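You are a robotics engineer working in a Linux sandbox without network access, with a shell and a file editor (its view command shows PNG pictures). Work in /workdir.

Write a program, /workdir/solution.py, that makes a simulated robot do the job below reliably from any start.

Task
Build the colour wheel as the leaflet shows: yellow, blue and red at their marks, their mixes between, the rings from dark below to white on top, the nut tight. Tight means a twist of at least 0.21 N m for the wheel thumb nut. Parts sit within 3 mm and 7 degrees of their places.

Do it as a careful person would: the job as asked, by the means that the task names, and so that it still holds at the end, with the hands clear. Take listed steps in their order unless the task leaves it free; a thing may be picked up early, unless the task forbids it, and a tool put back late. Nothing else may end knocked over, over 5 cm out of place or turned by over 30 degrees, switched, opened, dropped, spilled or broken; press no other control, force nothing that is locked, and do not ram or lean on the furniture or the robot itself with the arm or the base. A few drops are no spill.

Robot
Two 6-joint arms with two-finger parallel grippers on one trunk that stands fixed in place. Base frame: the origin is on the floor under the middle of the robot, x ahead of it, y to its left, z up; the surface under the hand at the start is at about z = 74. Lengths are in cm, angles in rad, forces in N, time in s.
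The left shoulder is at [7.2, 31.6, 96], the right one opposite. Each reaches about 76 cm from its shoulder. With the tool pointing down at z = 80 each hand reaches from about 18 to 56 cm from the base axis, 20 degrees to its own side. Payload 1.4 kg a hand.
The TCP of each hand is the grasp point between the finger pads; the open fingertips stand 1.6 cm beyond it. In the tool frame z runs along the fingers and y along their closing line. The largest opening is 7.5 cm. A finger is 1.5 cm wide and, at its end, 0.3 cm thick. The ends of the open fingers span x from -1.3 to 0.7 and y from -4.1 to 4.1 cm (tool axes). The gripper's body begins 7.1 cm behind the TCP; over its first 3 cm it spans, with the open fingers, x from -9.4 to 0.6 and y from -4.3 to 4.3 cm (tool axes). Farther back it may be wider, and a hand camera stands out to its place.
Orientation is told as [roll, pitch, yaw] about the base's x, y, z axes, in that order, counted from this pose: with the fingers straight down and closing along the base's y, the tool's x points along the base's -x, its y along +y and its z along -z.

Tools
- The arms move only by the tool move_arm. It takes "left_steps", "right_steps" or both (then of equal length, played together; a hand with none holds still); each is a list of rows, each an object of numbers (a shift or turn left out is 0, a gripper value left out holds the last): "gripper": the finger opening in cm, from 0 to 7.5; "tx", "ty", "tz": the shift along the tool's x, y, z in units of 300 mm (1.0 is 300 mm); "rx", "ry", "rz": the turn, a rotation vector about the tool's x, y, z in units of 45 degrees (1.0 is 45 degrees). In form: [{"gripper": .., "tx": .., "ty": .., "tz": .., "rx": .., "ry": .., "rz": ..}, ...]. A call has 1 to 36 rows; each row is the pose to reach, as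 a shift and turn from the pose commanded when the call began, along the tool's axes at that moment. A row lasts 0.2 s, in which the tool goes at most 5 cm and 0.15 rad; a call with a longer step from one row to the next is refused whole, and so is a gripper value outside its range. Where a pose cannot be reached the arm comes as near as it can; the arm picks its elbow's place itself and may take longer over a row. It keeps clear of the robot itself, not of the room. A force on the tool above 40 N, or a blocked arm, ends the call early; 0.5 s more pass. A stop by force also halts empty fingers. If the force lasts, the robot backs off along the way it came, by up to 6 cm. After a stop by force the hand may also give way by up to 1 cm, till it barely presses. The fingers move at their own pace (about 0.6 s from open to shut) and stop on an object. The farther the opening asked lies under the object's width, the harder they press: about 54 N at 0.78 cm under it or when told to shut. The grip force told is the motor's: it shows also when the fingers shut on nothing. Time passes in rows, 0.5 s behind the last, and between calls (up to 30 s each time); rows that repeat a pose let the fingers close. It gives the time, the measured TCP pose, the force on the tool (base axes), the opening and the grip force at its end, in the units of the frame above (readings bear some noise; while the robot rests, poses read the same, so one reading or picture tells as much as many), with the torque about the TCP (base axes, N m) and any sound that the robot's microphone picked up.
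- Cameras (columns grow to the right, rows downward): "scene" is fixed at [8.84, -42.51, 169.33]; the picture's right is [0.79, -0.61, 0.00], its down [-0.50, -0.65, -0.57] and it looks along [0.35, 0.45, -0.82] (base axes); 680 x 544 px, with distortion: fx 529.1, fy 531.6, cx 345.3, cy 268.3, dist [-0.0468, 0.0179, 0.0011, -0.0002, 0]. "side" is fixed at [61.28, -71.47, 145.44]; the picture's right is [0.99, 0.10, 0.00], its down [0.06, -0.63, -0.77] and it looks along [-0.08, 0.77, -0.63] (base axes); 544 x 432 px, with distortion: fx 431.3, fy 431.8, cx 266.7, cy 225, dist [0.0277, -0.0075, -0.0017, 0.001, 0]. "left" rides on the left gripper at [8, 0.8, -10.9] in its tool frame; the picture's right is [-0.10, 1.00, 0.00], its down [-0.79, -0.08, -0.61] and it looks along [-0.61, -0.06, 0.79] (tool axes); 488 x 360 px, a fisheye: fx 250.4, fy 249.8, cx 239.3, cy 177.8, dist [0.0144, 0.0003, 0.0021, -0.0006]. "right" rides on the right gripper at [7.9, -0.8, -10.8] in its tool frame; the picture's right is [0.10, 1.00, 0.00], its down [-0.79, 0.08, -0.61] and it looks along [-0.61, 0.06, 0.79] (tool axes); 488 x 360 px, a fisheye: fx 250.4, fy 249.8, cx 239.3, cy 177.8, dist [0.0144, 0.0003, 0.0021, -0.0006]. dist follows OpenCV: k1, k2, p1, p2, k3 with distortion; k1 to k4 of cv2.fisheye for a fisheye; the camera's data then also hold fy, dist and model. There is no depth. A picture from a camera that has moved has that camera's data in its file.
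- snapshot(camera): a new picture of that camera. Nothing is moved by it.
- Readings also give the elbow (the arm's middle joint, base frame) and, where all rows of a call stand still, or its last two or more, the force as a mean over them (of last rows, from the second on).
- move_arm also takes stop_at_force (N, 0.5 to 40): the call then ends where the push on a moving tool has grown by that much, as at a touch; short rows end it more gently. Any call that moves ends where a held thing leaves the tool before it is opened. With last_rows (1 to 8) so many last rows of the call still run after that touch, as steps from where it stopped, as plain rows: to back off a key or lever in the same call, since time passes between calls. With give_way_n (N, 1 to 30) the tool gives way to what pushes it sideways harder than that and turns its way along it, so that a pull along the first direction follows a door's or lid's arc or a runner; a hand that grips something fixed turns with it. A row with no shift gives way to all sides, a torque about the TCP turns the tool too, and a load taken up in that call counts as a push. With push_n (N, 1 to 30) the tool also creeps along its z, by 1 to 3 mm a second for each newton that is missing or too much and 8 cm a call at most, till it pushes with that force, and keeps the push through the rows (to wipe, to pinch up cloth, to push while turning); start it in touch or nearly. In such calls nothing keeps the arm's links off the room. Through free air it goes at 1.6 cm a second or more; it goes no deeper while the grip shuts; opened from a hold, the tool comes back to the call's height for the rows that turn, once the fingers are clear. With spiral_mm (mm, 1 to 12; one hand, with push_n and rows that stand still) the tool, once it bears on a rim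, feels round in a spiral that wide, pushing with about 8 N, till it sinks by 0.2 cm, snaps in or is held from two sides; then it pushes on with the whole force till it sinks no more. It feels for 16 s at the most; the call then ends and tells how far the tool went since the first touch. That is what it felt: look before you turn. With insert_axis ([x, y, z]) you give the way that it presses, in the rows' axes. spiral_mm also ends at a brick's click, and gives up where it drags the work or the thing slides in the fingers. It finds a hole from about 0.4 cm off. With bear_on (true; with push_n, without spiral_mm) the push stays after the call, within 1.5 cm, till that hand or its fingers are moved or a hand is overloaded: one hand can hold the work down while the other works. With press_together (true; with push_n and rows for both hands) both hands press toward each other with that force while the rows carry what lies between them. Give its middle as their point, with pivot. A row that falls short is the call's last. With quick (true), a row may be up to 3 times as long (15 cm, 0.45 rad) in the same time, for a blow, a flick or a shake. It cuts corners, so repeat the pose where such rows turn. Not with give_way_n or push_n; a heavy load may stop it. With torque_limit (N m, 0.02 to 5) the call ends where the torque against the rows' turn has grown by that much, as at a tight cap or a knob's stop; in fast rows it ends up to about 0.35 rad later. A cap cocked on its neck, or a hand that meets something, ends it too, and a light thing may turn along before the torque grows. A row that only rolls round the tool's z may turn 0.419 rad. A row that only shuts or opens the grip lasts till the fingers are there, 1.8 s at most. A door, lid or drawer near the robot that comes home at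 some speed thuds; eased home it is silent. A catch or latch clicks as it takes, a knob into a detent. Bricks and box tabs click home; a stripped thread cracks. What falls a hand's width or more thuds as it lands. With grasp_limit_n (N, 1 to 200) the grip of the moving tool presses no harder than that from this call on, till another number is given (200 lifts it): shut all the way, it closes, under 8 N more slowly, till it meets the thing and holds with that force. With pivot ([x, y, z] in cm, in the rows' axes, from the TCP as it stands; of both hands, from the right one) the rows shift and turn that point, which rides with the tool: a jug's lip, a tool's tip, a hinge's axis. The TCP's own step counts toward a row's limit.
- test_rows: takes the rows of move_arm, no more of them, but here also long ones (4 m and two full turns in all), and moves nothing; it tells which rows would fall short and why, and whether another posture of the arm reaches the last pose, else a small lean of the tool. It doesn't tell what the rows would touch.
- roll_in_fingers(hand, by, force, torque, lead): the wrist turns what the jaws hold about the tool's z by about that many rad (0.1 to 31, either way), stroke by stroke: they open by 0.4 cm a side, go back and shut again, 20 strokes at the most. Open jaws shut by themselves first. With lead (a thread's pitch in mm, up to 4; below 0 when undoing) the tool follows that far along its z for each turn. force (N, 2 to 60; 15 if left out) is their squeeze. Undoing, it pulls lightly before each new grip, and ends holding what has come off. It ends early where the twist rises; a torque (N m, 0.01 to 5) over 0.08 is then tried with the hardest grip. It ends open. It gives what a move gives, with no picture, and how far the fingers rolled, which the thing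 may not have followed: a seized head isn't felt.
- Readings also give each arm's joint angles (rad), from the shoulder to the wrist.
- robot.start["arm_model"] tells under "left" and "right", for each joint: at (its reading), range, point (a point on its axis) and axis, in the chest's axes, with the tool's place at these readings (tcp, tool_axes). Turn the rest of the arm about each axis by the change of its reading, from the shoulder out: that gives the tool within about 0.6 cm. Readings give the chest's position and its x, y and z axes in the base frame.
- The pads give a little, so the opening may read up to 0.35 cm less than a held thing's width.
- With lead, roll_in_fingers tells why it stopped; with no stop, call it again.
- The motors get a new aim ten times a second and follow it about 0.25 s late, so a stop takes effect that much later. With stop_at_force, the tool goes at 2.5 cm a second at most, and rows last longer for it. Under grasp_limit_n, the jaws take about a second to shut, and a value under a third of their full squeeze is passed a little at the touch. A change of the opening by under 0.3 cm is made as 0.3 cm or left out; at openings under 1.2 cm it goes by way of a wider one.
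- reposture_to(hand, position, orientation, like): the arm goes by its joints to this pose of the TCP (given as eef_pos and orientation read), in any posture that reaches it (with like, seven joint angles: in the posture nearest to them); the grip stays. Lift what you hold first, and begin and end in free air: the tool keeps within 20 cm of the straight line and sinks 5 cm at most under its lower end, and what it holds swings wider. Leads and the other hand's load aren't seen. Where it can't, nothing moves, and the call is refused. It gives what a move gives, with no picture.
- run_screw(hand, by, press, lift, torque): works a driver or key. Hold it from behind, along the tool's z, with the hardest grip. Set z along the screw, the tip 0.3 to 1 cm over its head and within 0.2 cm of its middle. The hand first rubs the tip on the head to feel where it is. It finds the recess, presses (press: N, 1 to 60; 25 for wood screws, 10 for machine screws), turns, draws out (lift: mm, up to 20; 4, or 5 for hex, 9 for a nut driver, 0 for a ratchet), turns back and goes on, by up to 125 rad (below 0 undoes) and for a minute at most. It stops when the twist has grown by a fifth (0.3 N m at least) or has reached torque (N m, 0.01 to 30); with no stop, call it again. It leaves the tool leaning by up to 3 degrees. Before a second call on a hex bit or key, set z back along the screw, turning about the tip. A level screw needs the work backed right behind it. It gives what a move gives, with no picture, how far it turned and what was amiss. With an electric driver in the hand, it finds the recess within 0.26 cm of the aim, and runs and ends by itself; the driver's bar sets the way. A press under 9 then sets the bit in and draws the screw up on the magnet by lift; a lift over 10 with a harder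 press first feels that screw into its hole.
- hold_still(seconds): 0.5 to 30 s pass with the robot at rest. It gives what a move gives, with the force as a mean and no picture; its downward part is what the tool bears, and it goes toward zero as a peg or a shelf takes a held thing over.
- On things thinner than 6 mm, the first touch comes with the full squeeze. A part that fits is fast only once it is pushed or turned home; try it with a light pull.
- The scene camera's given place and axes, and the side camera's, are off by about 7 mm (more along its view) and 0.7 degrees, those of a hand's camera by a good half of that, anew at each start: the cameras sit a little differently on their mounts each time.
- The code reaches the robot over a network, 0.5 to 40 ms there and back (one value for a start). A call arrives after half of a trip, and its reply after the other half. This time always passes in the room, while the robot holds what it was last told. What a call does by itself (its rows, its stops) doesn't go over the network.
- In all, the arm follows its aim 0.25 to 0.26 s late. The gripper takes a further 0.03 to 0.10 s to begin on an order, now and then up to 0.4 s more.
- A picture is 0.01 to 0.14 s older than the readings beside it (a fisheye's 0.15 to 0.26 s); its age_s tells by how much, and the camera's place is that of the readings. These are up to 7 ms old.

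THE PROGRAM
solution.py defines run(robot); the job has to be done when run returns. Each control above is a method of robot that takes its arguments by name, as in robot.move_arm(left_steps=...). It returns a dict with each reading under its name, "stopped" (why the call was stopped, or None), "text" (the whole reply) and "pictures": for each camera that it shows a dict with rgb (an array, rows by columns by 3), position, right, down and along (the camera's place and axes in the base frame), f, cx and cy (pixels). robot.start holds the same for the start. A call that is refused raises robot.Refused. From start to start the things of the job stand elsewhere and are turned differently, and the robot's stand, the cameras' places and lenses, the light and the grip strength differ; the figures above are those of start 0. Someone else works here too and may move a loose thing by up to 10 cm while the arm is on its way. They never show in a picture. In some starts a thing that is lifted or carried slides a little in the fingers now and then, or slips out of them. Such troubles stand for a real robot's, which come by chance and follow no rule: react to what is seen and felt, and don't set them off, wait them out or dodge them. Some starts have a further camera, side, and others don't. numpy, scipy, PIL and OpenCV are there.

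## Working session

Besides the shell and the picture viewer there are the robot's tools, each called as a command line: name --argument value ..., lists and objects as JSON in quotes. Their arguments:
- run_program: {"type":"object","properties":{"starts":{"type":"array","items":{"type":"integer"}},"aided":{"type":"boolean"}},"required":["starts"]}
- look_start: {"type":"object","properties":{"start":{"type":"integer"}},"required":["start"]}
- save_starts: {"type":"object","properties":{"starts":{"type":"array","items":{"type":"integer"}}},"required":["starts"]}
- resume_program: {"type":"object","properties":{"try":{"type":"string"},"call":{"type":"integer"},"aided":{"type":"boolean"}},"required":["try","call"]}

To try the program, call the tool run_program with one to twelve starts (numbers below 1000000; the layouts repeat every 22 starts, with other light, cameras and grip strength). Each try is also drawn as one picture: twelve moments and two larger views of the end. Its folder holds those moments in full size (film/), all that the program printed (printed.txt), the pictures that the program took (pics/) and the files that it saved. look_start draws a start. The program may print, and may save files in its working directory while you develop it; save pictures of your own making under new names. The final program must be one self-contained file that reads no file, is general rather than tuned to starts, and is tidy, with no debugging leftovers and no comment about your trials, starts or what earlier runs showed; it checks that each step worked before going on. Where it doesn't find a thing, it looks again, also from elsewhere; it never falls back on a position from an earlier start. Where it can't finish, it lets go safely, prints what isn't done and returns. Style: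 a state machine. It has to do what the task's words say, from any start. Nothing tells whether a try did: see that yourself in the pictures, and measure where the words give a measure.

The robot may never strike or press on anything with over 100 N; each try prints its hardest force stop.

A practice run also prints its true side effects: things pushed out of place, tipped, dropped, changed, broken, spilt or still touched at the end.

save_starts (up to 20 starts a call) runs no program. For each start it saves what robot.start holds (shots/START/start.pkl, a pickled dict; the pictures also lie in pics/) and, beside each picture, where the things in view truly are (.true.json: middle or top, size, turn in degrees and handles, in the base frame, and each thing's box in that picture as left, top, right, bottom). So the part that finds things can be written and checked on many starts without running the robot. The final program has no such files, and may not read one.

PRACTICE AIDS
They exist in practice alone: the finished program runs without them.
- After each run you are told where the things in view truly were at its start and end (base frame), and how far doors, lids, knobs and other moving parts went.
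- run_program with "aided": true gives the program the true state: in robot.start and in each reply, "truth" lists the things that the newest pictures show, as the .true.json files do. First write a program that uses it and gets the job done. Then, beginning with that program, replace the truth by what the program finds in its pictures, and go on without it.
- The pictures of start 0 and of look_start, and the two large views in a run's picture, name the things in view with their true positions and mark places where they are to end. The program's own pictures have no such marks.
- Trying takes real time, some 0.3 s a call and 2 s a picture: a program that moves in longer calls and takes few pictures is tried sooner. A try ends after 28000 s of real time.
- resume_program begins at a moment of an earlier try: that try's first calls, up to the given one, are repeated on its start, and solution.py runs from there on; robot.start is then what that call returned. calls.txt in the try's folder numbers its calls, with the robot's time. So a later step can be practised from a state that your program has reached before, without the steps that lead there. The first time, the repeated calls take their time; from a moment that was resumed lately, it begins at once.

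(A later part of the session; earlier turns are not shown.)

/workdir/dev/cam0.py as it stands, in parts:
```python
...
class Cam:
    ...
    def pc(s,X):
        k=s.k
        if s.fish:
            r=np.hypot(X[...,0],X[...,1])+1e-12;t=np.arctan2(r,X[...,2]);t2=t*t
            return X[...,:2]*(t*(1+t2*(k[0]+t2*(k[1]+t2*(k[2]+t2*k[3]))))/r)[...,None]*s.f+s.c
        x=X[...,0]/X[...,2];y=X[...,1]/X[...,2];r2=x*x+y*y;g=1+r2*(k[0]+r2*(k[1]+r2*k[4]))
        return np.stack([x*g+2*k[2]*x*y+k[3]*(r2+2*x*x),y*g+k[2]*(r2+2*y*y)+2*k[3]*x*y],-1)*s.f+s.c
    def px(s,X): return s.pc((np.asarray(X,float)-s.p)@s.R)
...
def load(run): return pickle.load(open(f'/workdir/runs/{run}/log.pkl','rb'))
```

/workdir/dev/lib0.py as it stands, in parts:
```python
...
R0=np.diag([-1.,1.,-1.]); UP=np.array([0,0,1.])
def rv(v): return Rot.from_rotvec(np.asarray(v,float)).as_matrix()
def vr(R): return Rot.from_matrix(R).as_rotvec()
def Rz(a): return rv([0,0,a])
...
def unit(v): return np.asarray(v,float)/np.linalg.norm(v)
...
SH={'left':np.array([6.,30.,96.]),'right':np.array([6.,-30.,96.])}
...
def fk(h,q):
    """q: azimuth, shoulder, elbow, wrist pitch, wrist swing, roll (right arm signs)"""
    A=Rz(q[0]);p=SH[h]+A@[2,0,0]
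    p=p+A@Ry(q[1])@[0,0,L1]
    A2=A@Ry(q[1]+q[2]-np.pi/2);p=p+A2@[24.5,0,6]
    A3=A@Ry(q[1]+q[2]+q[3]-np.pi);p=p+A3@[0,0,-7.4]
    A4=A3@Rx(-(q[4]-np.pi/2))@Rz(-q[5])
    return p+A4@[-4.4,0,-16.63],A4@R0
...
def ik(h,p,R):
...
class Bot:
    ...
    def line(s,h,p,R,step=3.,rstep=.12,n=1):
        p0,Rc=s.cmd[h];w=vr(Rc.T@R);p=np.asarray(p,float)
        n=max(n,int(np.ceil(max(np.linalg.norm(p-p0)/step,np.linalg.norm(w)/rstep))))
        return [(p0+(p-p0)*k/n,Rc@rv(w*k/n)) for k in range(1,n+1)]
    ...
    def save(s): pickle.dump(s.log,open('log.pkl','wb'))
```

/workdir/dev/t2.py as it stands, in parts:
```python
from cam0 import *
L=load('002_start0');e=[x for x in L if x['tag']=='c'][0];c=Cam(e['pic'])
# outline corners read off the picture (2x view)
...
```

View /workdir/v/a.png

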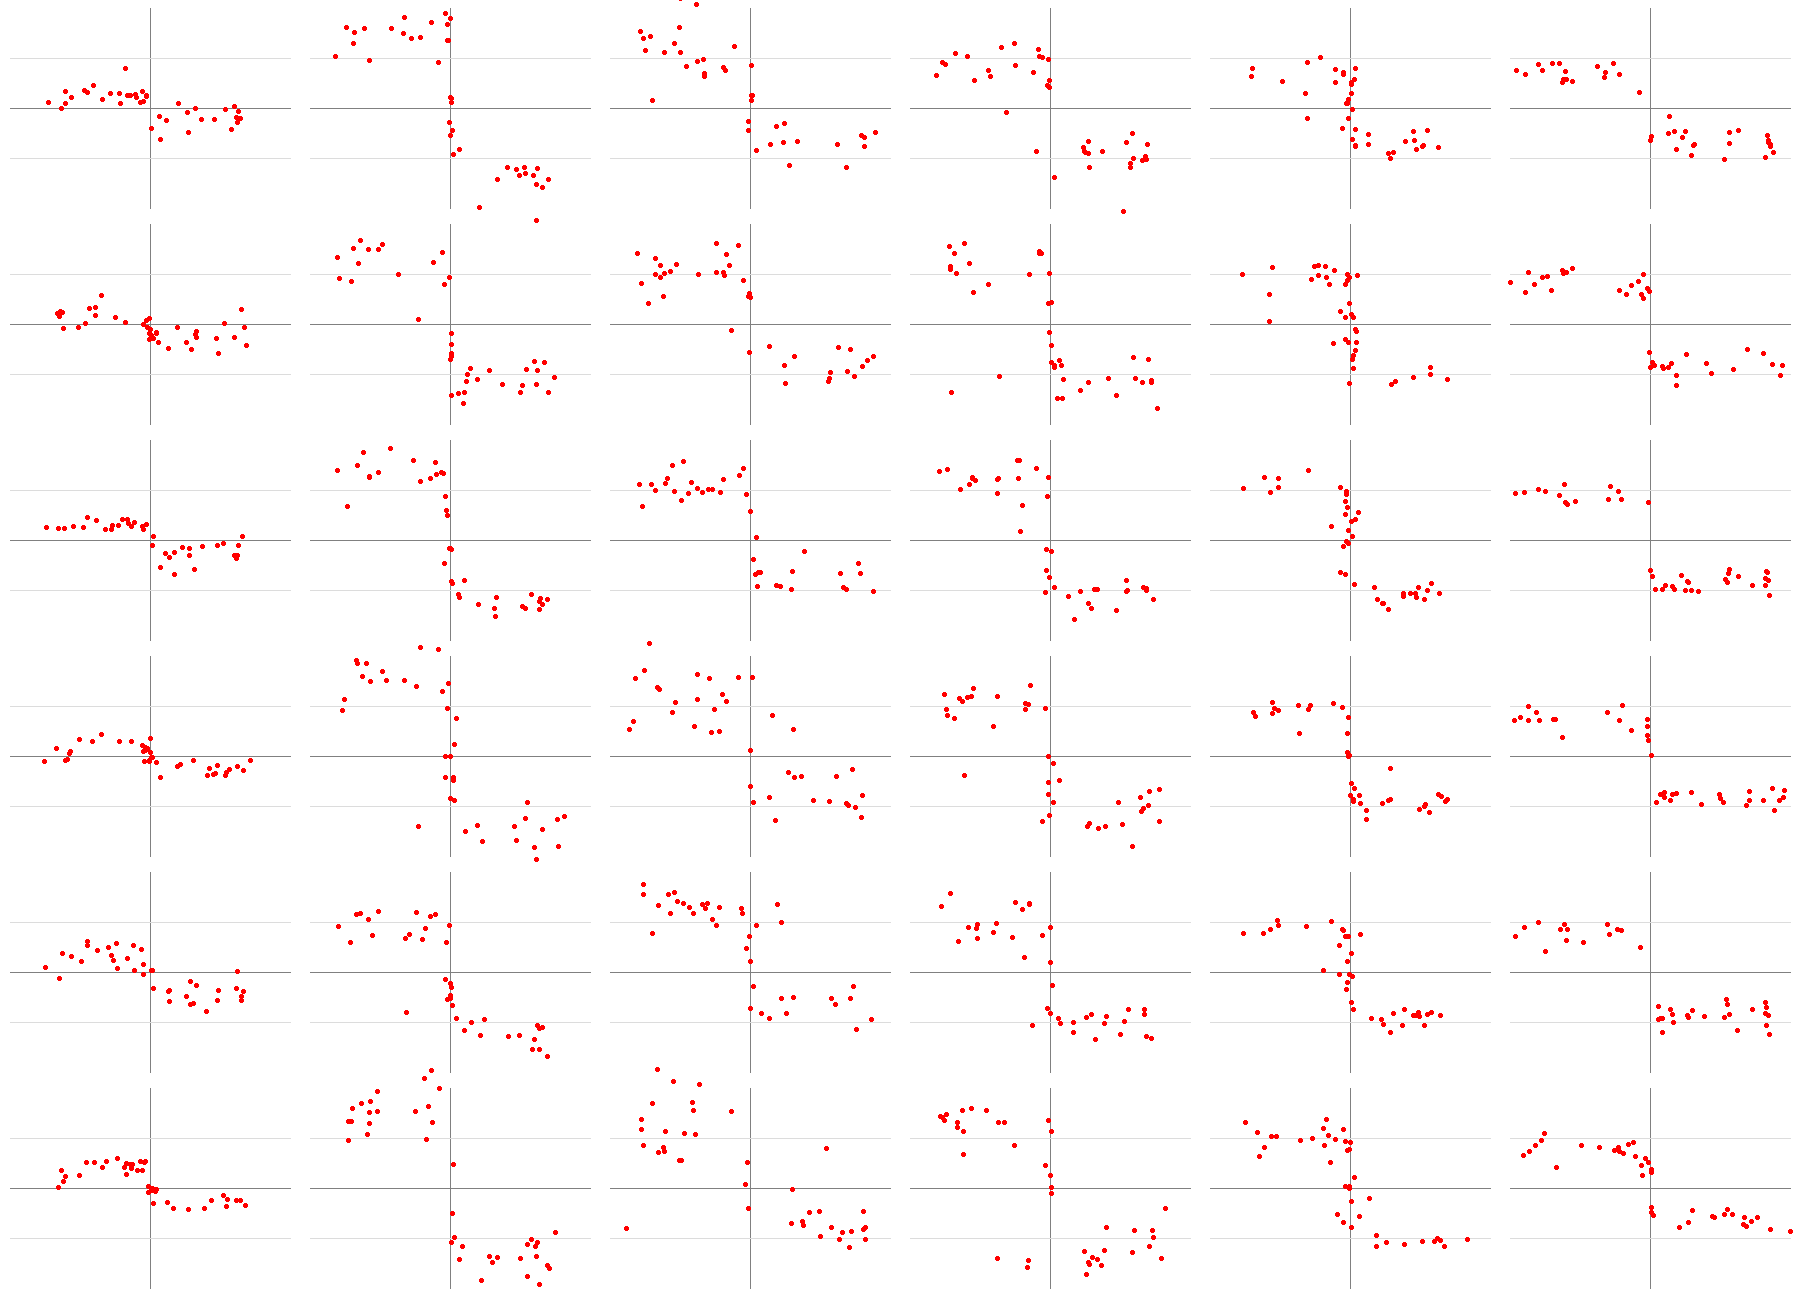

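```bash
cd /workdir/dev; cat > trk0.py <<'E'
from cam0 import *
from scipy.spatial import ConvexHull
def mk(R=None,p=(0,0,0)):
    T=np.eye(4)
    if R is not None: T[:3,:3]=R
    T[:3,3]=p;return T
def ap(T,X): return np.asarray(X)@T[:3,:3].T+T[:3,3]
inv=np.linalg.inv
def seg(a,b,step=.4,trim=.12):
    a=np.array(a,float);b=np.array(b,float);L=np.linalg.norm(b-a);t=(b-a)/L;n=max(1,int(round((L-2*trim)/step)))
    s=trim+(L-2*trim)*(np.arange(n)+.5)/n
    return a+s[:,None]*t,np.tile(t,(n,1))
def planes(V):
    e=ConvexHull(V).equations;_,i=np.unique(e.round(4),axis=0,return_index=True);return e[i]
def hidden(eye,X,solids,grow=0.):
    out=np.zeros(len(X),bool);d=X-eye
    for E in solids:
        a=E[:,:3]@eye+E[:,3]-grow;b=d@E[:,:3].T
        t=-a/np.where(abs(b)<1e-9,1e-9,b)
        lo=np.where(b<0,t,0).max(1);hi=np.where(b>=0,t,.995).min(1)
        out|=lo<np.minimum(hi,.995)
    return out
P=dict(r0=6.3,l0=5.3,l1=3.9,l2=4.6,gap=.08,rp=8.2,pl=.75,pw=.35,ph=1.1,th=1.6,post=.42,m0=11.7,m1=12.6,mw=1.5,z1=7.9,thr=.33,top=9.6)
def wheel_samples(P,eye):
    """rows: point, tangent (inside lies to the left seen from the eye), kind"""
    out=[]
    def add(s,kind,flip=False): out.append((s[0],-s[1] if flip else s[1],np.full(len(s[0]),kind)))
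    t15=np.tan(15*D)
    for k in range(12):
        A=Rz(-30*D*k);L=[P['l0'],P['l1'],P['l2'],P['l1']][k%4];r0=P['r0'];r1=r0+L;g=P['gap']
        def pt(r,y,z=0): return A@[r,y,z]
        def fix(a,b,n): 
            a=np.array(a);b=np.array(b);s=(np.arange(n)+1)/(n+1);return a+s[:,None]*(b-a),np.tile(unit(b-a),(n,1))
        add(fix(pt(r0,-r0*t15),pt(r0,r0*t15),5),0);add(fix(pt(r1,-r1*t15),pt(r1,r1*t15),9),0)
        add(fix(pt(r0,r0*t15),pt(r0+3.9,(r0+3.9)*t15),5),1)
        if k%4==0:
            add(fix(pt(P['m0'],P['mw']),pt(P['m0'],-P['mw']),5),3);add(fix(pt(P['m1'],-P['mw']),pt(P['m1'],P['mw']),5),3)
            add(fix(pt(P['m0'],-P['mw']*P['m0']/12.2),pt(P['m1'],-P['mw']*P['m1']/12.2),2),3);add(fix(pt(P['m1'],P['mw']*P['m1']/12.2),pt(P['m0'],P['mw']*P['m0']/12.2),2),3)
        c=[pt(P['rp']+a*P['pl'],b*P['pw']) for a,b in((-1,-1),(1,-1),(1,1),(-1,1))];up=UP*P['ph']
        fr=[np.cross(c[(i+1)%4]-c[i],UP)@(eye-c[i])>0 for i in range(4)]
        for i in range(4):
            a,b=c[i],c[(i+1)%4];n=3 if i%2==0 else 1
            if fr[i]: add(fix(a,b,n),4)
            else: add(fix(a+up,b+up,n),5)
            if fr[i] and not fr[i-1]: add(fix(a+up*.8,a,2),4)
            if fr[i-1] and not fr[i]: add(fix(a,a+up*.8,2),4)
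    a=np.arange(120)*3*D;u=np.c_[np.cos(a),np.sin(a),0*a];t=np.cross(UP,u)
    add((u*13,t),2)
    f=(u*(eye-u*13)).sum(1)>4;add((u[f]*13-UP*P['th'],t[f]),6)
    s=unit(np.cross(UP,eye))
    for sg in(1,-1):
        add(fix(s*sg*P['post']+UP*.3,s*sg*P['post']+UP*7.3,10),7,sg<0)
        add(fix(s*sg*P['thr']+UP*(P['top']-1.4),s*sg*P['thr']+UP*(P['top']-.2),3),8,sg<0)
    e=unit(eye*[1,1,0]);zz=-1 if eye[2]>P['top'] else 1
    add((np.array([UP*P['top']+e*zz*P['thr']*.8]),np.array([-s])),9)
    return [np.concatenate(x) for x in zip(*out)]
def wheel_solids(P):
    S=[]
    for k in range(12):
        S.append(planes(np.array([Rz(-30*D*k)@[P['rp']+a*(P['pl']-.05),b*(P['pw']-.05),z] for a in(-1,1) for b in(-1,1) for z in(0,P['ph']-.05)])))
    S.append(planes(np.array([[.38*np.cos(a),.38*np.sin(a),z] for a in np.arange(8)*np.pi/4 for z in(0,P['top']-2)])))
    return S
def gripmask(h,op,shape=(360,488)):
    m=np.zeros(shape,np.uint8);d=(7.5-op)/7.5
    polys=[[(176+d*64,148),(184+d*60,152),(186+d*55,300),(132+d*30,316),(82+d*88,262),(112+d*80,215)],[(309-d*67,138),(392-d*90,215),(418-d*105,262),(372-d*40,322),(312-d*75,270),(303-d*65,145)],
      [(130,292),(245,292),(245,264),(375,255),(375,335),(335,360),(150,360),(130,330)]]
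    for p in polys:
        p=np.array(p,float)
        if h=='right': p[:,0]=475-p[:,0]
        cv2.fillPoly(m,[p.astype(np.int32)],1)
    return cv2.dilate(m,np.ones((9,9),np.uint8))
def remap(img,uv):
    sh=uv.shape[:-1];uv=uv.reshape(-1,2).astype(np.float32);n=len(uv);pad=(-n)%256
    uv=np.r_[uv,np.zeros((pad,2),np.float32)].reshape(-1,256,2)
    o=cv2.remap(img,uv,None,cv2.INTER_LINEAR,borderMode=cv2.BORDER_REPLICATE)
    return o.reshape(n+pad,-1)[:n].reshape(sh+img.shape[2:])
def normals(c,T,X,Tn):
    uv=c.px(ap(T,X));t=c.px(ap(T,X+Tn*.02))-uv;t/=np.linalg.norm(t,axis=1)[:,None]+1e-12
    return uv,t,np.c_[-t[:,1],t[:,0]]
def measure(c,T,X,Tn,K,mask,rng):
    uv,t,n=normals(c,T,X,Tn);off=np.arange(-rng-3,rng+3.01,.5)
    g=uv[:,None,None]+off[None,:,None,None]*n[:,None,None]+np.array([-1,0,1])[None,None,:,None]*t[:,None,None]
    I=remap(c.img,g).mean(2);bad=remap(mask,g[:,:,1])>0;Y=I.mean(2)
    m=len(off);sl=lambda k:slice(6+k,m-6+k)
    d=I[:,sl(-2)]-I[:,sl(2)];base=Y[:,sl(-2)]+Y[:,sl(2)]+20
    sat=lambda I:1-(I.min(-1)+3)/(I.max(-1)+3)
    ds=sat(I[:,sl(-4)])-sat(I[:,sl(4)]);mag=np.linalg.norm(d,axis=2)/base
    ridge=(np.minimum(Y[:,sl(-5)],Y[:,sl(5)])*.5+.25*(Y[:,sl(-5)]+Y[:,sl(5)])-Y[:,sl(0)])/base*3
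    ridge*=(sat(I[:,sl(0)])<.45)
    k=K[:,None]
    S=np.where(k<2,ridge,np.where(k==2,mag*(d[...,2]>0),np.where(k<6,mag*(ds>.08),np.where(k==6,mag*(d[...,2]<0),mag))))
    S=np.where(bad[:,sl(-3)]|bad[:,sl(3)],0,S);o=off[sl(0)]
    pk=np.zeros_like(S,bool);pk[:,1:-1]=(S[:,1:-1]>=S[:,2:])&(S[:,1:-1]>S[:,:-2])&(S[:,2:]>0)&(S[:,:-2]>0)
    V=np.where(pk,np.minimum(S,.35)*np.exp(-.5*(o/(.7*rng))**2),0);i=V.argmax(1).clip(1,len(o)-2);r=np.arange(len(S))
    a,b,e=S[r,i-1],S[r,i],S[r,i+1];sub=np.clip(.5*(a-e)/(a-2*b+e-1e-9),-.5,.5)
    w=np.where(V[r,i]>0,np.clip((b-.04)/.12,0,1),0)
    return uv+n*(o[i]+.5*sub)[:,None],n,w,~bad[:,m//2]
def prep(c,h,op):
    c.img=cv2.GaussianBlur(c.rgb.astype(np.float32),(0,0),.6)
    m=gripmask(h,op) if c.fish else np.zeros(c.rgb.shape[:2],np.uint8)
    m[:3]=m[-3:]=1;m[:,:3]=m[:,-3:]=1
    if c.fish:
        y,x=np.mgrid[:360,:488];m|=np.hypot(x-c.c[0],y-c.c[1])>258
    c.mask=m.astype(np.float32)
def twist(x,T,cen): return mk(rv(x[3:]),x[:3]+cen-rv(x[3:])@cen)@T
WS=wheel_solids(P)
def visible(c,T,P):
    eye=ap(inv(T),c.p);X,Tn,K=wheel_samples(P,eye);ok=~hidden(eye,X,WS);return X,Tn,K,ok
def coarse(c,T,rs):
    X,Tn,K,ok=visible(c,T,P);ok&=np.isin(K,(2,3,4,5));X,Tn,K=X[ok],Tn[ok],K[ok]
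    lg=np.log(c.img+8);sat=lg.max(2)-lg.min(2);lum=lg[...,2]
    uv,t,n=normals(c,T,X,Tn);W=ap(T,X)-c.p;mu=np.zeros(6);C=np.diag([.7,.7,.7,.05,.05,.05])**2
    for blur,N in((5,1500),(4,500),(3,400),(2.5,300),(2,300),(1.5,300)):
        F=cv2.GaussianBlur(np.dstack([lum,sat,c.mask]),(0,0),blur*.6)
        x=rs.multivariate_normal(mu,C,N);x[0]=mu
        Y=np.einsum('nij,mj->nmi',Rot.from_rotvec(x[:,3:]).as_matrix(),W)+x[:,None,:3]
        u=c.pc(Y@c.R);a=remap(F,u-n*blur);b=remap(F,u+n*blur)
        s=np.clip(np.where(K==2,(a-b)[...,0]/.3,(a-b)[...,1]/.25),-1,1);v=np.clip(1-2*(a[...,2]+b[...,2]),0,1)
        sc=(s*v+.25*(1-v)).mean(1);e=x[np.argsort(-sc)[:max(15,N//25)]];mu=e[:6].mean(0);C=np.cov(e.T)*1.2+np.diag([.03]*3+[.002]*3)**2
    return twist(e[0],T,c.p)
def refine(c,T,ranges=(6,4,3,2,2),kinds=(0,1,2,3,4)):
    for rng in ranges:
        X,Tn,K,ok=visible(c,T,P);ok&=np.isin(K,kinds);X,Tn,K=X[ok],Tn[ok],K[ok]
        tg,n,w,vis=measure(c,T,X,Tn,K,c.mask,rng)
        for it in range(3):
            W=ap(T,X);uv=c.px(W);r=((tg-uv)*n).sum(1)
            g=np.stack([((c.px(W+e*.01)-uv)*n).sum(1)/.01 for e in np.eye(3)],1);J=np.c_[g,np.cross(W-T[:3,3],g)]
            ww=w/(1+(r/(rng*.25))**2)**2;H=J.T@(J*ww[:,None])+np.diag([.1]*3+[30]*3)
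            T=twist(np.linalg.solve(H,J.T@(ww*r)),T,T[:3,3])
    good=(w>.3)&(abs(r)<1)
    return T,good.sum(),good.sum()/max(vis.sum(),1),np.sqrt(np.mean(r[good]**2))
def draw(c,T,sc=2):
    im=cv2.resize(c.rgb,None,fx=sc,fy=sc,interpolation=cv2.INTER_CUBIC);X,Tn,K,ok=visible(c,T,P)
    for u in c.px(ap(T,X[ok])): cv2.circle(im,tuple(((u+.5)*sc-.5).round().astype(int).tolist()),1,(0,255,0),-1)
    im[cv2.resize(c.mask,None,fx=sc,fy=sc)>0]//=2
    return im
E
cat > t4.py <<'E'
from trk0 import *
import sys
rs=np.random.default_rng(0);out=[];ims=[];t0=time.time()
for run,W in (('005_start1',(54,1)),('005_start4',(54.4,5.6)),('005_start9',(54,11))):
  for i,e in enumerate(load(run)):
    if e['tag']!='cal': continue
    c=Cam(e['pic']);prep(c,e['cam'],7.5);T0=mk(None,[*W,76.8])
    T,n,fr,rms=refine(c,coarse(c,T0,rs))
    E=T0@inv(T);dp=ap(E,c.p)-c.p
    if i%12==1: print(run,i,e['cam'],n,'%.2f %.2f'%(fr,rms),dp,vr(E[:3,:3])/D);ims.append(draw(c,T))
    out.append(dict(run=run,i=i,T=T,T0=T0,n=n,fr=fr,rms=rms))
pickle.dump(out,open('cal.pkl','wb'));print(time.time()-t0,len(out),np.sort([o['fr'] for o in out])[::8])
Image.fromarray(np.vstack([np.hstack(ims[:2]),np.hstack(ims[5:7])])).save('../v/a.png')
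E
python3 t4.py
```

```text
005_start1 1 left 260 0.71 0.40 [0.79  1.28  0.357] [ 0.471  1.965 -0.561]
005_start1 13 left 274 0.74 0.39 [0.984 1.117 0.167] [ 1.056  1.726 -0.745]
005_start1 25 left 327 0.75 0.39 [ 0.57   0.598 -0.182] [ 1.667  1.069 -1.463]
005_start1 37 left 245 0.77 0.40 [0.986 0.247 0.256] [ 0.328  1.583 -0.087]
005_start1 49 right 323 0.79 0.42 [-0.371  0.508 -0.109] [ 3.074  0.106 -3.887]
005_start1 61 right 216 0.73 0.38 [-0.326  0.616 -0.416] [ 2.379 -0.227 -4.281]
005_start1 73 right 306 0.79 0.43 [-0.075  0.117 -0.573] [ 1.709 -2.049 -3.795]
005_start4 1 left 254 0.68 0.38 [0.908 0.28  0.269] [-1.361  0.516  3.465]
005_start4 13 left 331 0.79 0.42 [-0.049 -0.756  0.151] [-1.621  0.982  3.035]
005_start4 25 left 357 0.76 0.39 [-0.47  -0.677 -0.248] [-1.807  1.242  2.441]
005_start4 37 left 248 0.76 0.41 [ 0.128 -0.75  -0.075] [-1.054  0.293  3.84 ]
005_start4 49 right 262 0.82 0.42 [-0.575 -0.397  0.488] [ 3.211 -1.024  0.509]
005_start4 61 right 276 0.76 0.38 [-0.675  0.116  0.28 ] [2.858 0.826 0.332]
005_start4 73 right 209 0.67 0.40 [-0.465 -0.684 -0.161] [ 2.846  1.249 -0.066]
005_start9 1 left 273 0.75 0.36 [-0.301  0.649  0.115] [-0.237 -1.48   0.23 ]
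005_start9 13 left 324 0.75 0.42 [ 0.001 -0.131 -0.141] [-0.255 -1.953  0.809]
005_start9 25 left 362 0.77 0.42 [ 0.023 -0.267 -0.158] [-1.09  -1.845  0.22 ]
005_start9 37 left 223 0.68 0.46 [ 0.076 -0.22  -0.363] [-0.384 -2.241  0.753]
005_start9 49 right 173 0.58 0.45 [-0.627 -0.271 -0.579] [ 1.2   -1.1   -0.471]
005_start9 61 right 202 0.56 0.46 [-0.276 -0.162  0.348] [-0.132 -0.88  -0.214]
005_start9 73 right 244 0.61 0.43 [-0.514 -0.266 -0.144] [ 0.702 -0.801 -0.103]
42.980387926101685 239 [0.497 0.545 0.589 0.62  0.65  0.669 0.681 0.693 0.702 0.715 0.725 0.734 0.74  0.746 0.752 0.754 0.758 0.762 0.767 0.776 0.782 0.795 0.804 0.821 0.832 0.84  0.854 0.859
 0.869 0.884]
```

View /workdir/v/a.png

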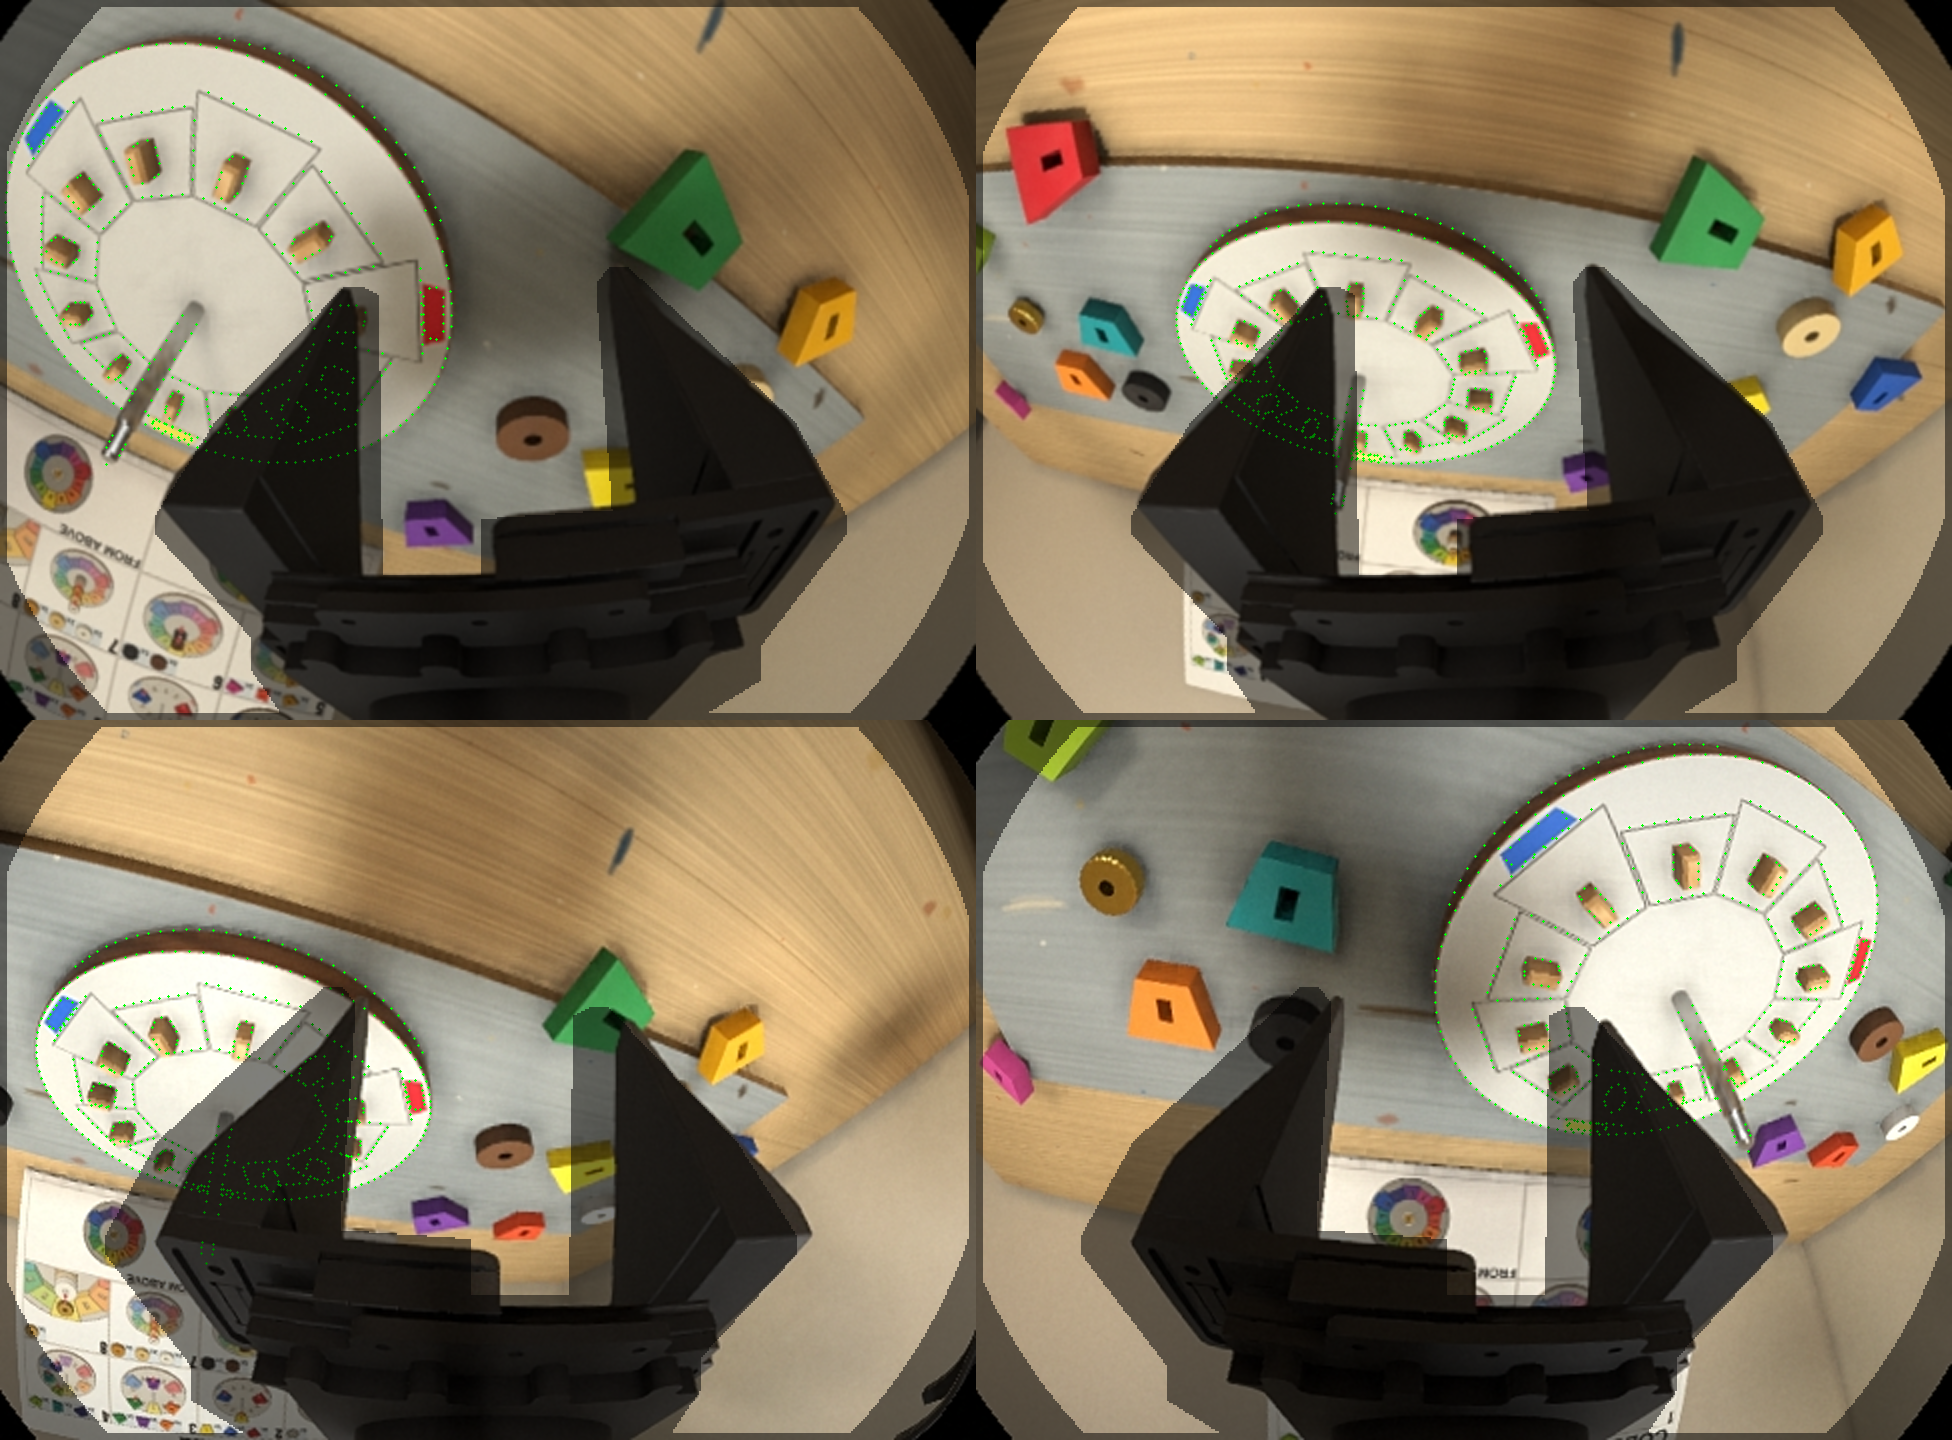

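```bash
cd /workdir/dev; cat > t5.py <<'E'
from trk0 import *
cal=pickle.load(open('cal.pkl','rb'));logs={r:load(r) for r in {o['run'] for o in cal}}
keys=[k for k in P if k!='gap' and k!='z1']
P['th']=1.4
for rnd in range(3):
    A=np.eye(len(keys))*1.;bb=np.zeros(len(keys))
    for o in cal[rnd::3]:
        e=logs[o['run']][o['i']];c=Cam(e['pic']);prep(c,e['cam'],7.5);c.mask=cv2.dilate(c.mask,np.ones((15,15)))
        T=o['T']=refine(c,o['T'],(3,2))[0];eye=ap(inv(T),c.p)
        X,Tn,K,ok=visible(c,T,P);X,Tn,K=X[ok],Tn[ok],K[ok]
        tg,n,w,vis=measure(c,T,X,Tn,K,c.mask,4 if rnd<1 else 2.5)
        W=ap(T,X);uv=c.px(W);r=((tg-uv)*n).sum(1)
        g=np.stack([((c.px(W+e*.01)-uv)*n).sum(1)/.01 for e in np.eye(3)],1);J=np.c_[g,np.cross(W-T[:3,3],g)]
        try: Jp=np.stack([((wheel_samples({**P,k:P[k]+1e-4},eye)[0][ok]-X)@T[:3,:3].T*g).sum(1)/1e-4 for k in keys],1)
        except ValueError: continue
        ww=w/(1+(r/(1.5 if rnd<1 else .8))**2)**2;F=np.c_[J,Jp];H=F.T@(F*ww[:,None]);b=F.T@(ww*r);Hi=inv(H[:6,:6])
        A+=H[6:,6:]-H[6:,:6]@Hi@H[:6,6:];bb+=b[6:]-H[6:,:6]@Hi@b[:6]
    d=np.linalg.solve(A,bb)
    for k,x in zip(keys,d): P[k]+=x
    print({k:round(float(v),3) for k,v in P.items()})
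fr=[]
for o in cal:
    e=logs[o['run']][o['i']];c=Cam(e['pic']);prep(c,e['cam'],7.5);c.mask=cv2.dilate(c.mask,np.ones((15,15)))
    o['T'],n,f,rms=refine(c,o['T'],(3,2,1.5),(0,1,2,3,4,7));fr.append((f,rms));o['camR']=c.R;o['camp']=c.p;o['r']=e['last'];o['h']=e['cam'];o['cmd']=e['cmd']
print(np.mean(fr,0))
pickle.dump(cal,open('cal2.pkl','wb'))
E
python3 t5.py
```

```text
{'r0': 6.191, 'l0': 5.292, 'l1': 3.874, 'l2': 4.578, 'gap': 0.08, 'rp': 8.228, 'pl': 0.759, 'pw': 0.357, 'ph': 1.112, 'th': 1.511, 'post': 0.45, 'm0': 11.688, 'm1': 12.595, 'mw': 1.589, 'z1': 7.9, 'thr': 0.325, 'top': 9.48}
{'r0': 6.189, 'l0': 5.279, 'l1': 3.876, 'l2': 4.582, 'gap': 0.08, 'rp': 8.236, 'pl': 0.761, 'pw': 0.358, 'ph': 1.14, 'th': 1.535, 'post': 0.454, 'm0': 11.698, 'm1': 12.596, 'mw': 1.599, 'z1': 7.9, 'thr': 0.355, 'top': 9.442}
{'r0': 6.187, 'l0': 5.273, 'l1': 3.874, 'l2': 4.58, 'gap': 0.08, 'rp': 8.235, 'pl': 0.76, 'pw': 0.358, 'ph': 1.164, 'th': 1.53, 'post': 0.458, 'm0': 11.694, 'm1': 12.593, 'mw': 1.603, 'z1': 7.9, 'thr': 0.373, 'top': 9.415}
[0.813 0.266]
```

```bash
cd /workdir/dev; cat > t6.py <<'E'
from trk0 import *
cal=pickle.load(open('cal2.pkl','rb'))
def grav(q):
    a=q[1];b=q[1]+q[2]-np.pi/2;c=q[1]+q[2]+q[3]-np.pi
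    t3=-np.sin(c)*np.cos(q[4]-np.pi/2)*1.3;t2=t3+np.cos(b-.2)*5.5;t1=t2+np.sin(a)*8
    return np.array([0,t1,t2,t3,np.cos(c)*np.sin(q[4]-np.pi/2),0])
for run in sorted({o['run'] for o in cal}):
  for h in SH:
    O=[o for o in cal if o['run']==run and o['h']==h];Q=[];C=[];S=[];Ee=[];pq=None;s=np.zeros(6)
    for o in O:
        r=o['r'];Tt=mk(Rot.from_euler('xyz',r[h+'_orientation']).as_matrix()@R0,r[h+'_eef_pos']);Tc=mk(o['camR'],o['camp'])
        M=inv(Tt)@Tc;q=ik(h,Tt[:3,3],Tt[:3,:3])[0];Q.append(q);C.append(o['T0']@inv(o['T'])@Tc)
        if pq is not None: s=np.clip(s+(q-pq)/.004,-1,1)
        pq=q;S.append(s.copy());Ee.append(ik(h,*o['cmd'])[0]-q)
    def res(x,mode):
        out=[]
        for q,c,s,ee in zip(Q,C,S,Ee):
            dq=x[:6].copy()
            if 'g' in mode: dq+=x[18:24]*grav(q)
            if 'b' in mode: dq+=x[24:30]*s
            if 'e' in mode: dq+=x[24:30]*ee/.02
            if 's' in mode: dq+=x[30:36]*(q-[0,.5,1.4,.9,1.57,0])
            p,R=fk(h,q+dq);T=mk(rv(x[15:18]),x[12:15])@mk(R,p)@M@mk(rv(x[9:12]),x[6:9]) if 'w' in mode else mk(R,p)@M@mk(rv(x[9:12]),x[6:9])
            out.append(np.r_[(ap(T,[0,0,14])-ap(c,[0,0,14])),vr(T[:3,:3]@c[:3,:3].T)/D*.3])
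        return np.r_[np.ravel(out),x[:6]*1,x[6:9]*.2,x[9:12]*10,x[12:15]*.5,x[15:18]*20,x[18:]*2]
    print(run,h)
    for mode in ('','g','gb','ge','gbs','gbsw'):
        o=least_squares(res,np.zeros(36),args=(mode,),loss='soft_l1',f_scale=.15);r=o.fun[:6*len(Q)].reshape(-1,6)
        print('  ',mode.ljust(4),'rms',np.sqrt((r**2).mean(0))/[1,1,1,.3,.3,.3])
        if mode=='gb': print('     off',o.x[:6]/D,'mount',o.x[6:9],o.x[9:12]/D,'\n     g',o.x[18:24]/D,'b',o.x[24:30]/D)
        if mode=='gbs': print('     s',o.x[30:])
E
python3 t6.py
```

```text
005_start1 left
        rms [0.139 0.193 0.201 0.245 0.351 0.351]
   g    rms [0.115 0.178 0.145 0.294 0.288 0.349]
   gb   rms [0.112 0.148 0.132 0.252 0.253 0.235]
     off [ 0.859  1.716 -2.199  1.415  0.721  1.266] mount [0.053 0.728 0.312] [-0.447 -0.11  -0.081] 
     g [-0.    -0.064  0.294  0.44   0.441 -0.   ] b [-0.15  -0.119  0.013 -0.091 -0.196 -0.274]
   ge   rms [0.094 0.154 0.135 0.271 0.244 0.201]
   gbs  rms [0.113 0.141 0.126 0.251 0.255 0.236]
     s [ 0.001  0.031  0.008  0.002  0.01  -0.   ]
   gbsw rms [0.077 0.057 0.088 0.176 0.251 0.187]
005_start1 right
        rms [0.166 0.174 0.224 0.325 0.446 0.308]
   g    rms [0.137 0.159 0.13  0.337 0.337 0.318]
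   gb   rms [0.13  0.164 0.117 0.311 0.326 0.216]
     off [ 0.294 -3.683  4.366 -1.798  0.073  4.174] mount [-0.586 -0.243  0.484] [-0.902  0.185  0.389] 
     g [-0.     0.225 -0.455  1.684 -2.047 -0.   ] b [-0.01  -0.166 -0.063 -0.078 -0.074 -0.211]
   ge   rms [0.114 0.159 0.105 0.274 0.294 0.18 ]
   gbs  rms [0.086 0.114 0.118 0.305 0.35  0.274]
     s [ 0.019 -0.007 -0.002  0.005 -0.002  0.001]
   gbsw rms [0.078 0.081 0.066 0.183 0.218 0.164]
005_start4 left
        rms [0.127 0.097 0.103 0.209 0.207 0.215]
   g    rms [0.096 0.095 0.092 0.211 0.226 0.21 ]
   gb   rms [0.092 0.087 0.084 0.201 0.21  0.146]
     off [ 0.596 -0.998  0.018 -0.144  1.101 -3.171] mount [-0.257  0.22   0.467] [-0.444  0.242  0.242] 
     g [-0.     0.068  0.106  0.621 -0.846  0.   ] b [-0.067 -0.064  0.01  -0.063 -0.169 -0.151]
   ge   rms [0.09  0.086 0.079 0.182 0.216 0.138]
   gbs  rms [0.073 0.053 0.087 0.19  0.202 0.154]
     s [ 0.013 -0.    -0.004 -0.001  0.002  0.001]
   gbsw rms [0.063 0.049 0.06  0.138 0.154 0.135]
005_start4 right
        rms [0.185 0.176 0.246 0.236 0.334 0.326]
   g    rms [0.161 0.154 0.146 0.281 0.41  0.312]
   gb   rms [0.16  0.153 0.13  0.28  0.357 0.201]
     off [-0.74  -4.218  2.348 -1.891 -2.78  -0.879] mount [ 0.298 -0.128 -0.393] [-0.78  -0.006 -0.113] 
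     g [-0.     0.229  0.009  0.618 -2.058  0.   ] b [-0.046 -0.145 -0.014 -0.133 -0.127 -0.212]
   ge   rms [0.149 0.148 0.124 0.286 0.338 0.162]
   gbs  rms [0.105 0.086 0.135 0.251 0.356 0.27 ]
     s [ 0.023  0.019 -0.007 -0.006 -0.023  0.001]
   gbsw rms [0.076 0.057 0.077 0.16  0.177 0.123]
005_start9 left
        rms [0.123 0.137 0.127 0.246 0.246 0.269]
   g    rms [0.114 0.135 0.093 0.238 0.293 0.265]
   gb   rms [0.112 0.131 0.091 0.252 0.275 0.179]
     off [-0.099 -2.276  2.19  -2.015  0.031 -0.369] mount [0.223 0.241 0.346] [-0.686  0.492  0.266] 
     g [-0.     0.113 -0.048  0.482 -0.5    0.   ] b [-0.022 -0.056 -0.013 -0.095 -0.151 -0.179]
   ge   rms [0.112 0.129 0.089 0.244 0.253 0.176]
   gbs  rms [0.103 0.056 0.095 0.249 0.254 0.216]
     s [ 0.018  0.012 -0.008  0.001  0.006  0.001]
   gbsw rms [0.098 0.051 0.069 0.17  0.183 0.165]
005_start9 right
        rms [0.268 0.17  0.294 0.551 0.94  0.473]
   g    rms [0.263 0.165 0.246 0.539 1.004 0.463]
   gb   rms [0.271 0.132 0.219 0.423 0.827 0.402]
     off [ 0.152 -3.162  2.298 -1.089 -0.506  0.151] mount [ 0.063 -0.358 -0.066] [-0.27   0.006 -0.012] 
     g [-0.     0.229 -0.23   0.685 -1.47  -0.   ] b [-0.144 -0.13   0.055 -0.301 -0.173 -0.233]
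   ge   rms [0.264 0.117 0.21  0.423 0.788 0.413]
   gbs  rms [0.264 0.121 0.229 0.377 0.781 0.389]
     s [ 0.016  0.02  -0.013 -0.031 -0.015  0.002]
   gbsw rms [0.257 0.123 0.207 0.346 0.724 0.405]
```

```bash
cd /workdir/dev; cat > t7.py <<'E'
from trk0 import *
L=load('002_start0');ims=[]
for tag in ('f','l'):
    e=[x for x in L if x['tag']==tag][0]
    if tag=='f': im=np.mean([x['pic']['rgb'] for x in L if x['cam']=='left' and x['tag']!='l'],0)
    else: im=e['pic']['rgb']
    im=(255*(im/255.)**.5).astype(np.uint8)[130:360,70:430];im=cv2.resize(im,None,fx=4,fy=4,interpolation=cv2.INTER_CUBIC)
    for x in range(80,430,20): cv2.line(im,((x-70)*4+2,0),((x-70)*4+2,8),(255,0,0));cv2.putText(im,str(x),((x-70)*4-12,22),0,.4,(255,0,0))
    for y in range(140,360,20): cv2.putText(im,str(y),(2,(y-130)*4+6),0,.4,(255,0,0))
    for x in range(80,430,20):
        for y in range(140,360,20): cv2.circle(im,((x-70)*4+2,(y-130)*4+2),1,(255,0,0),-1)
    ims.append(im)
Image.fromarray(np.vstack(ims)).save('../v/a.png')
E
python3 t7.py
```

```text
(no output)
```

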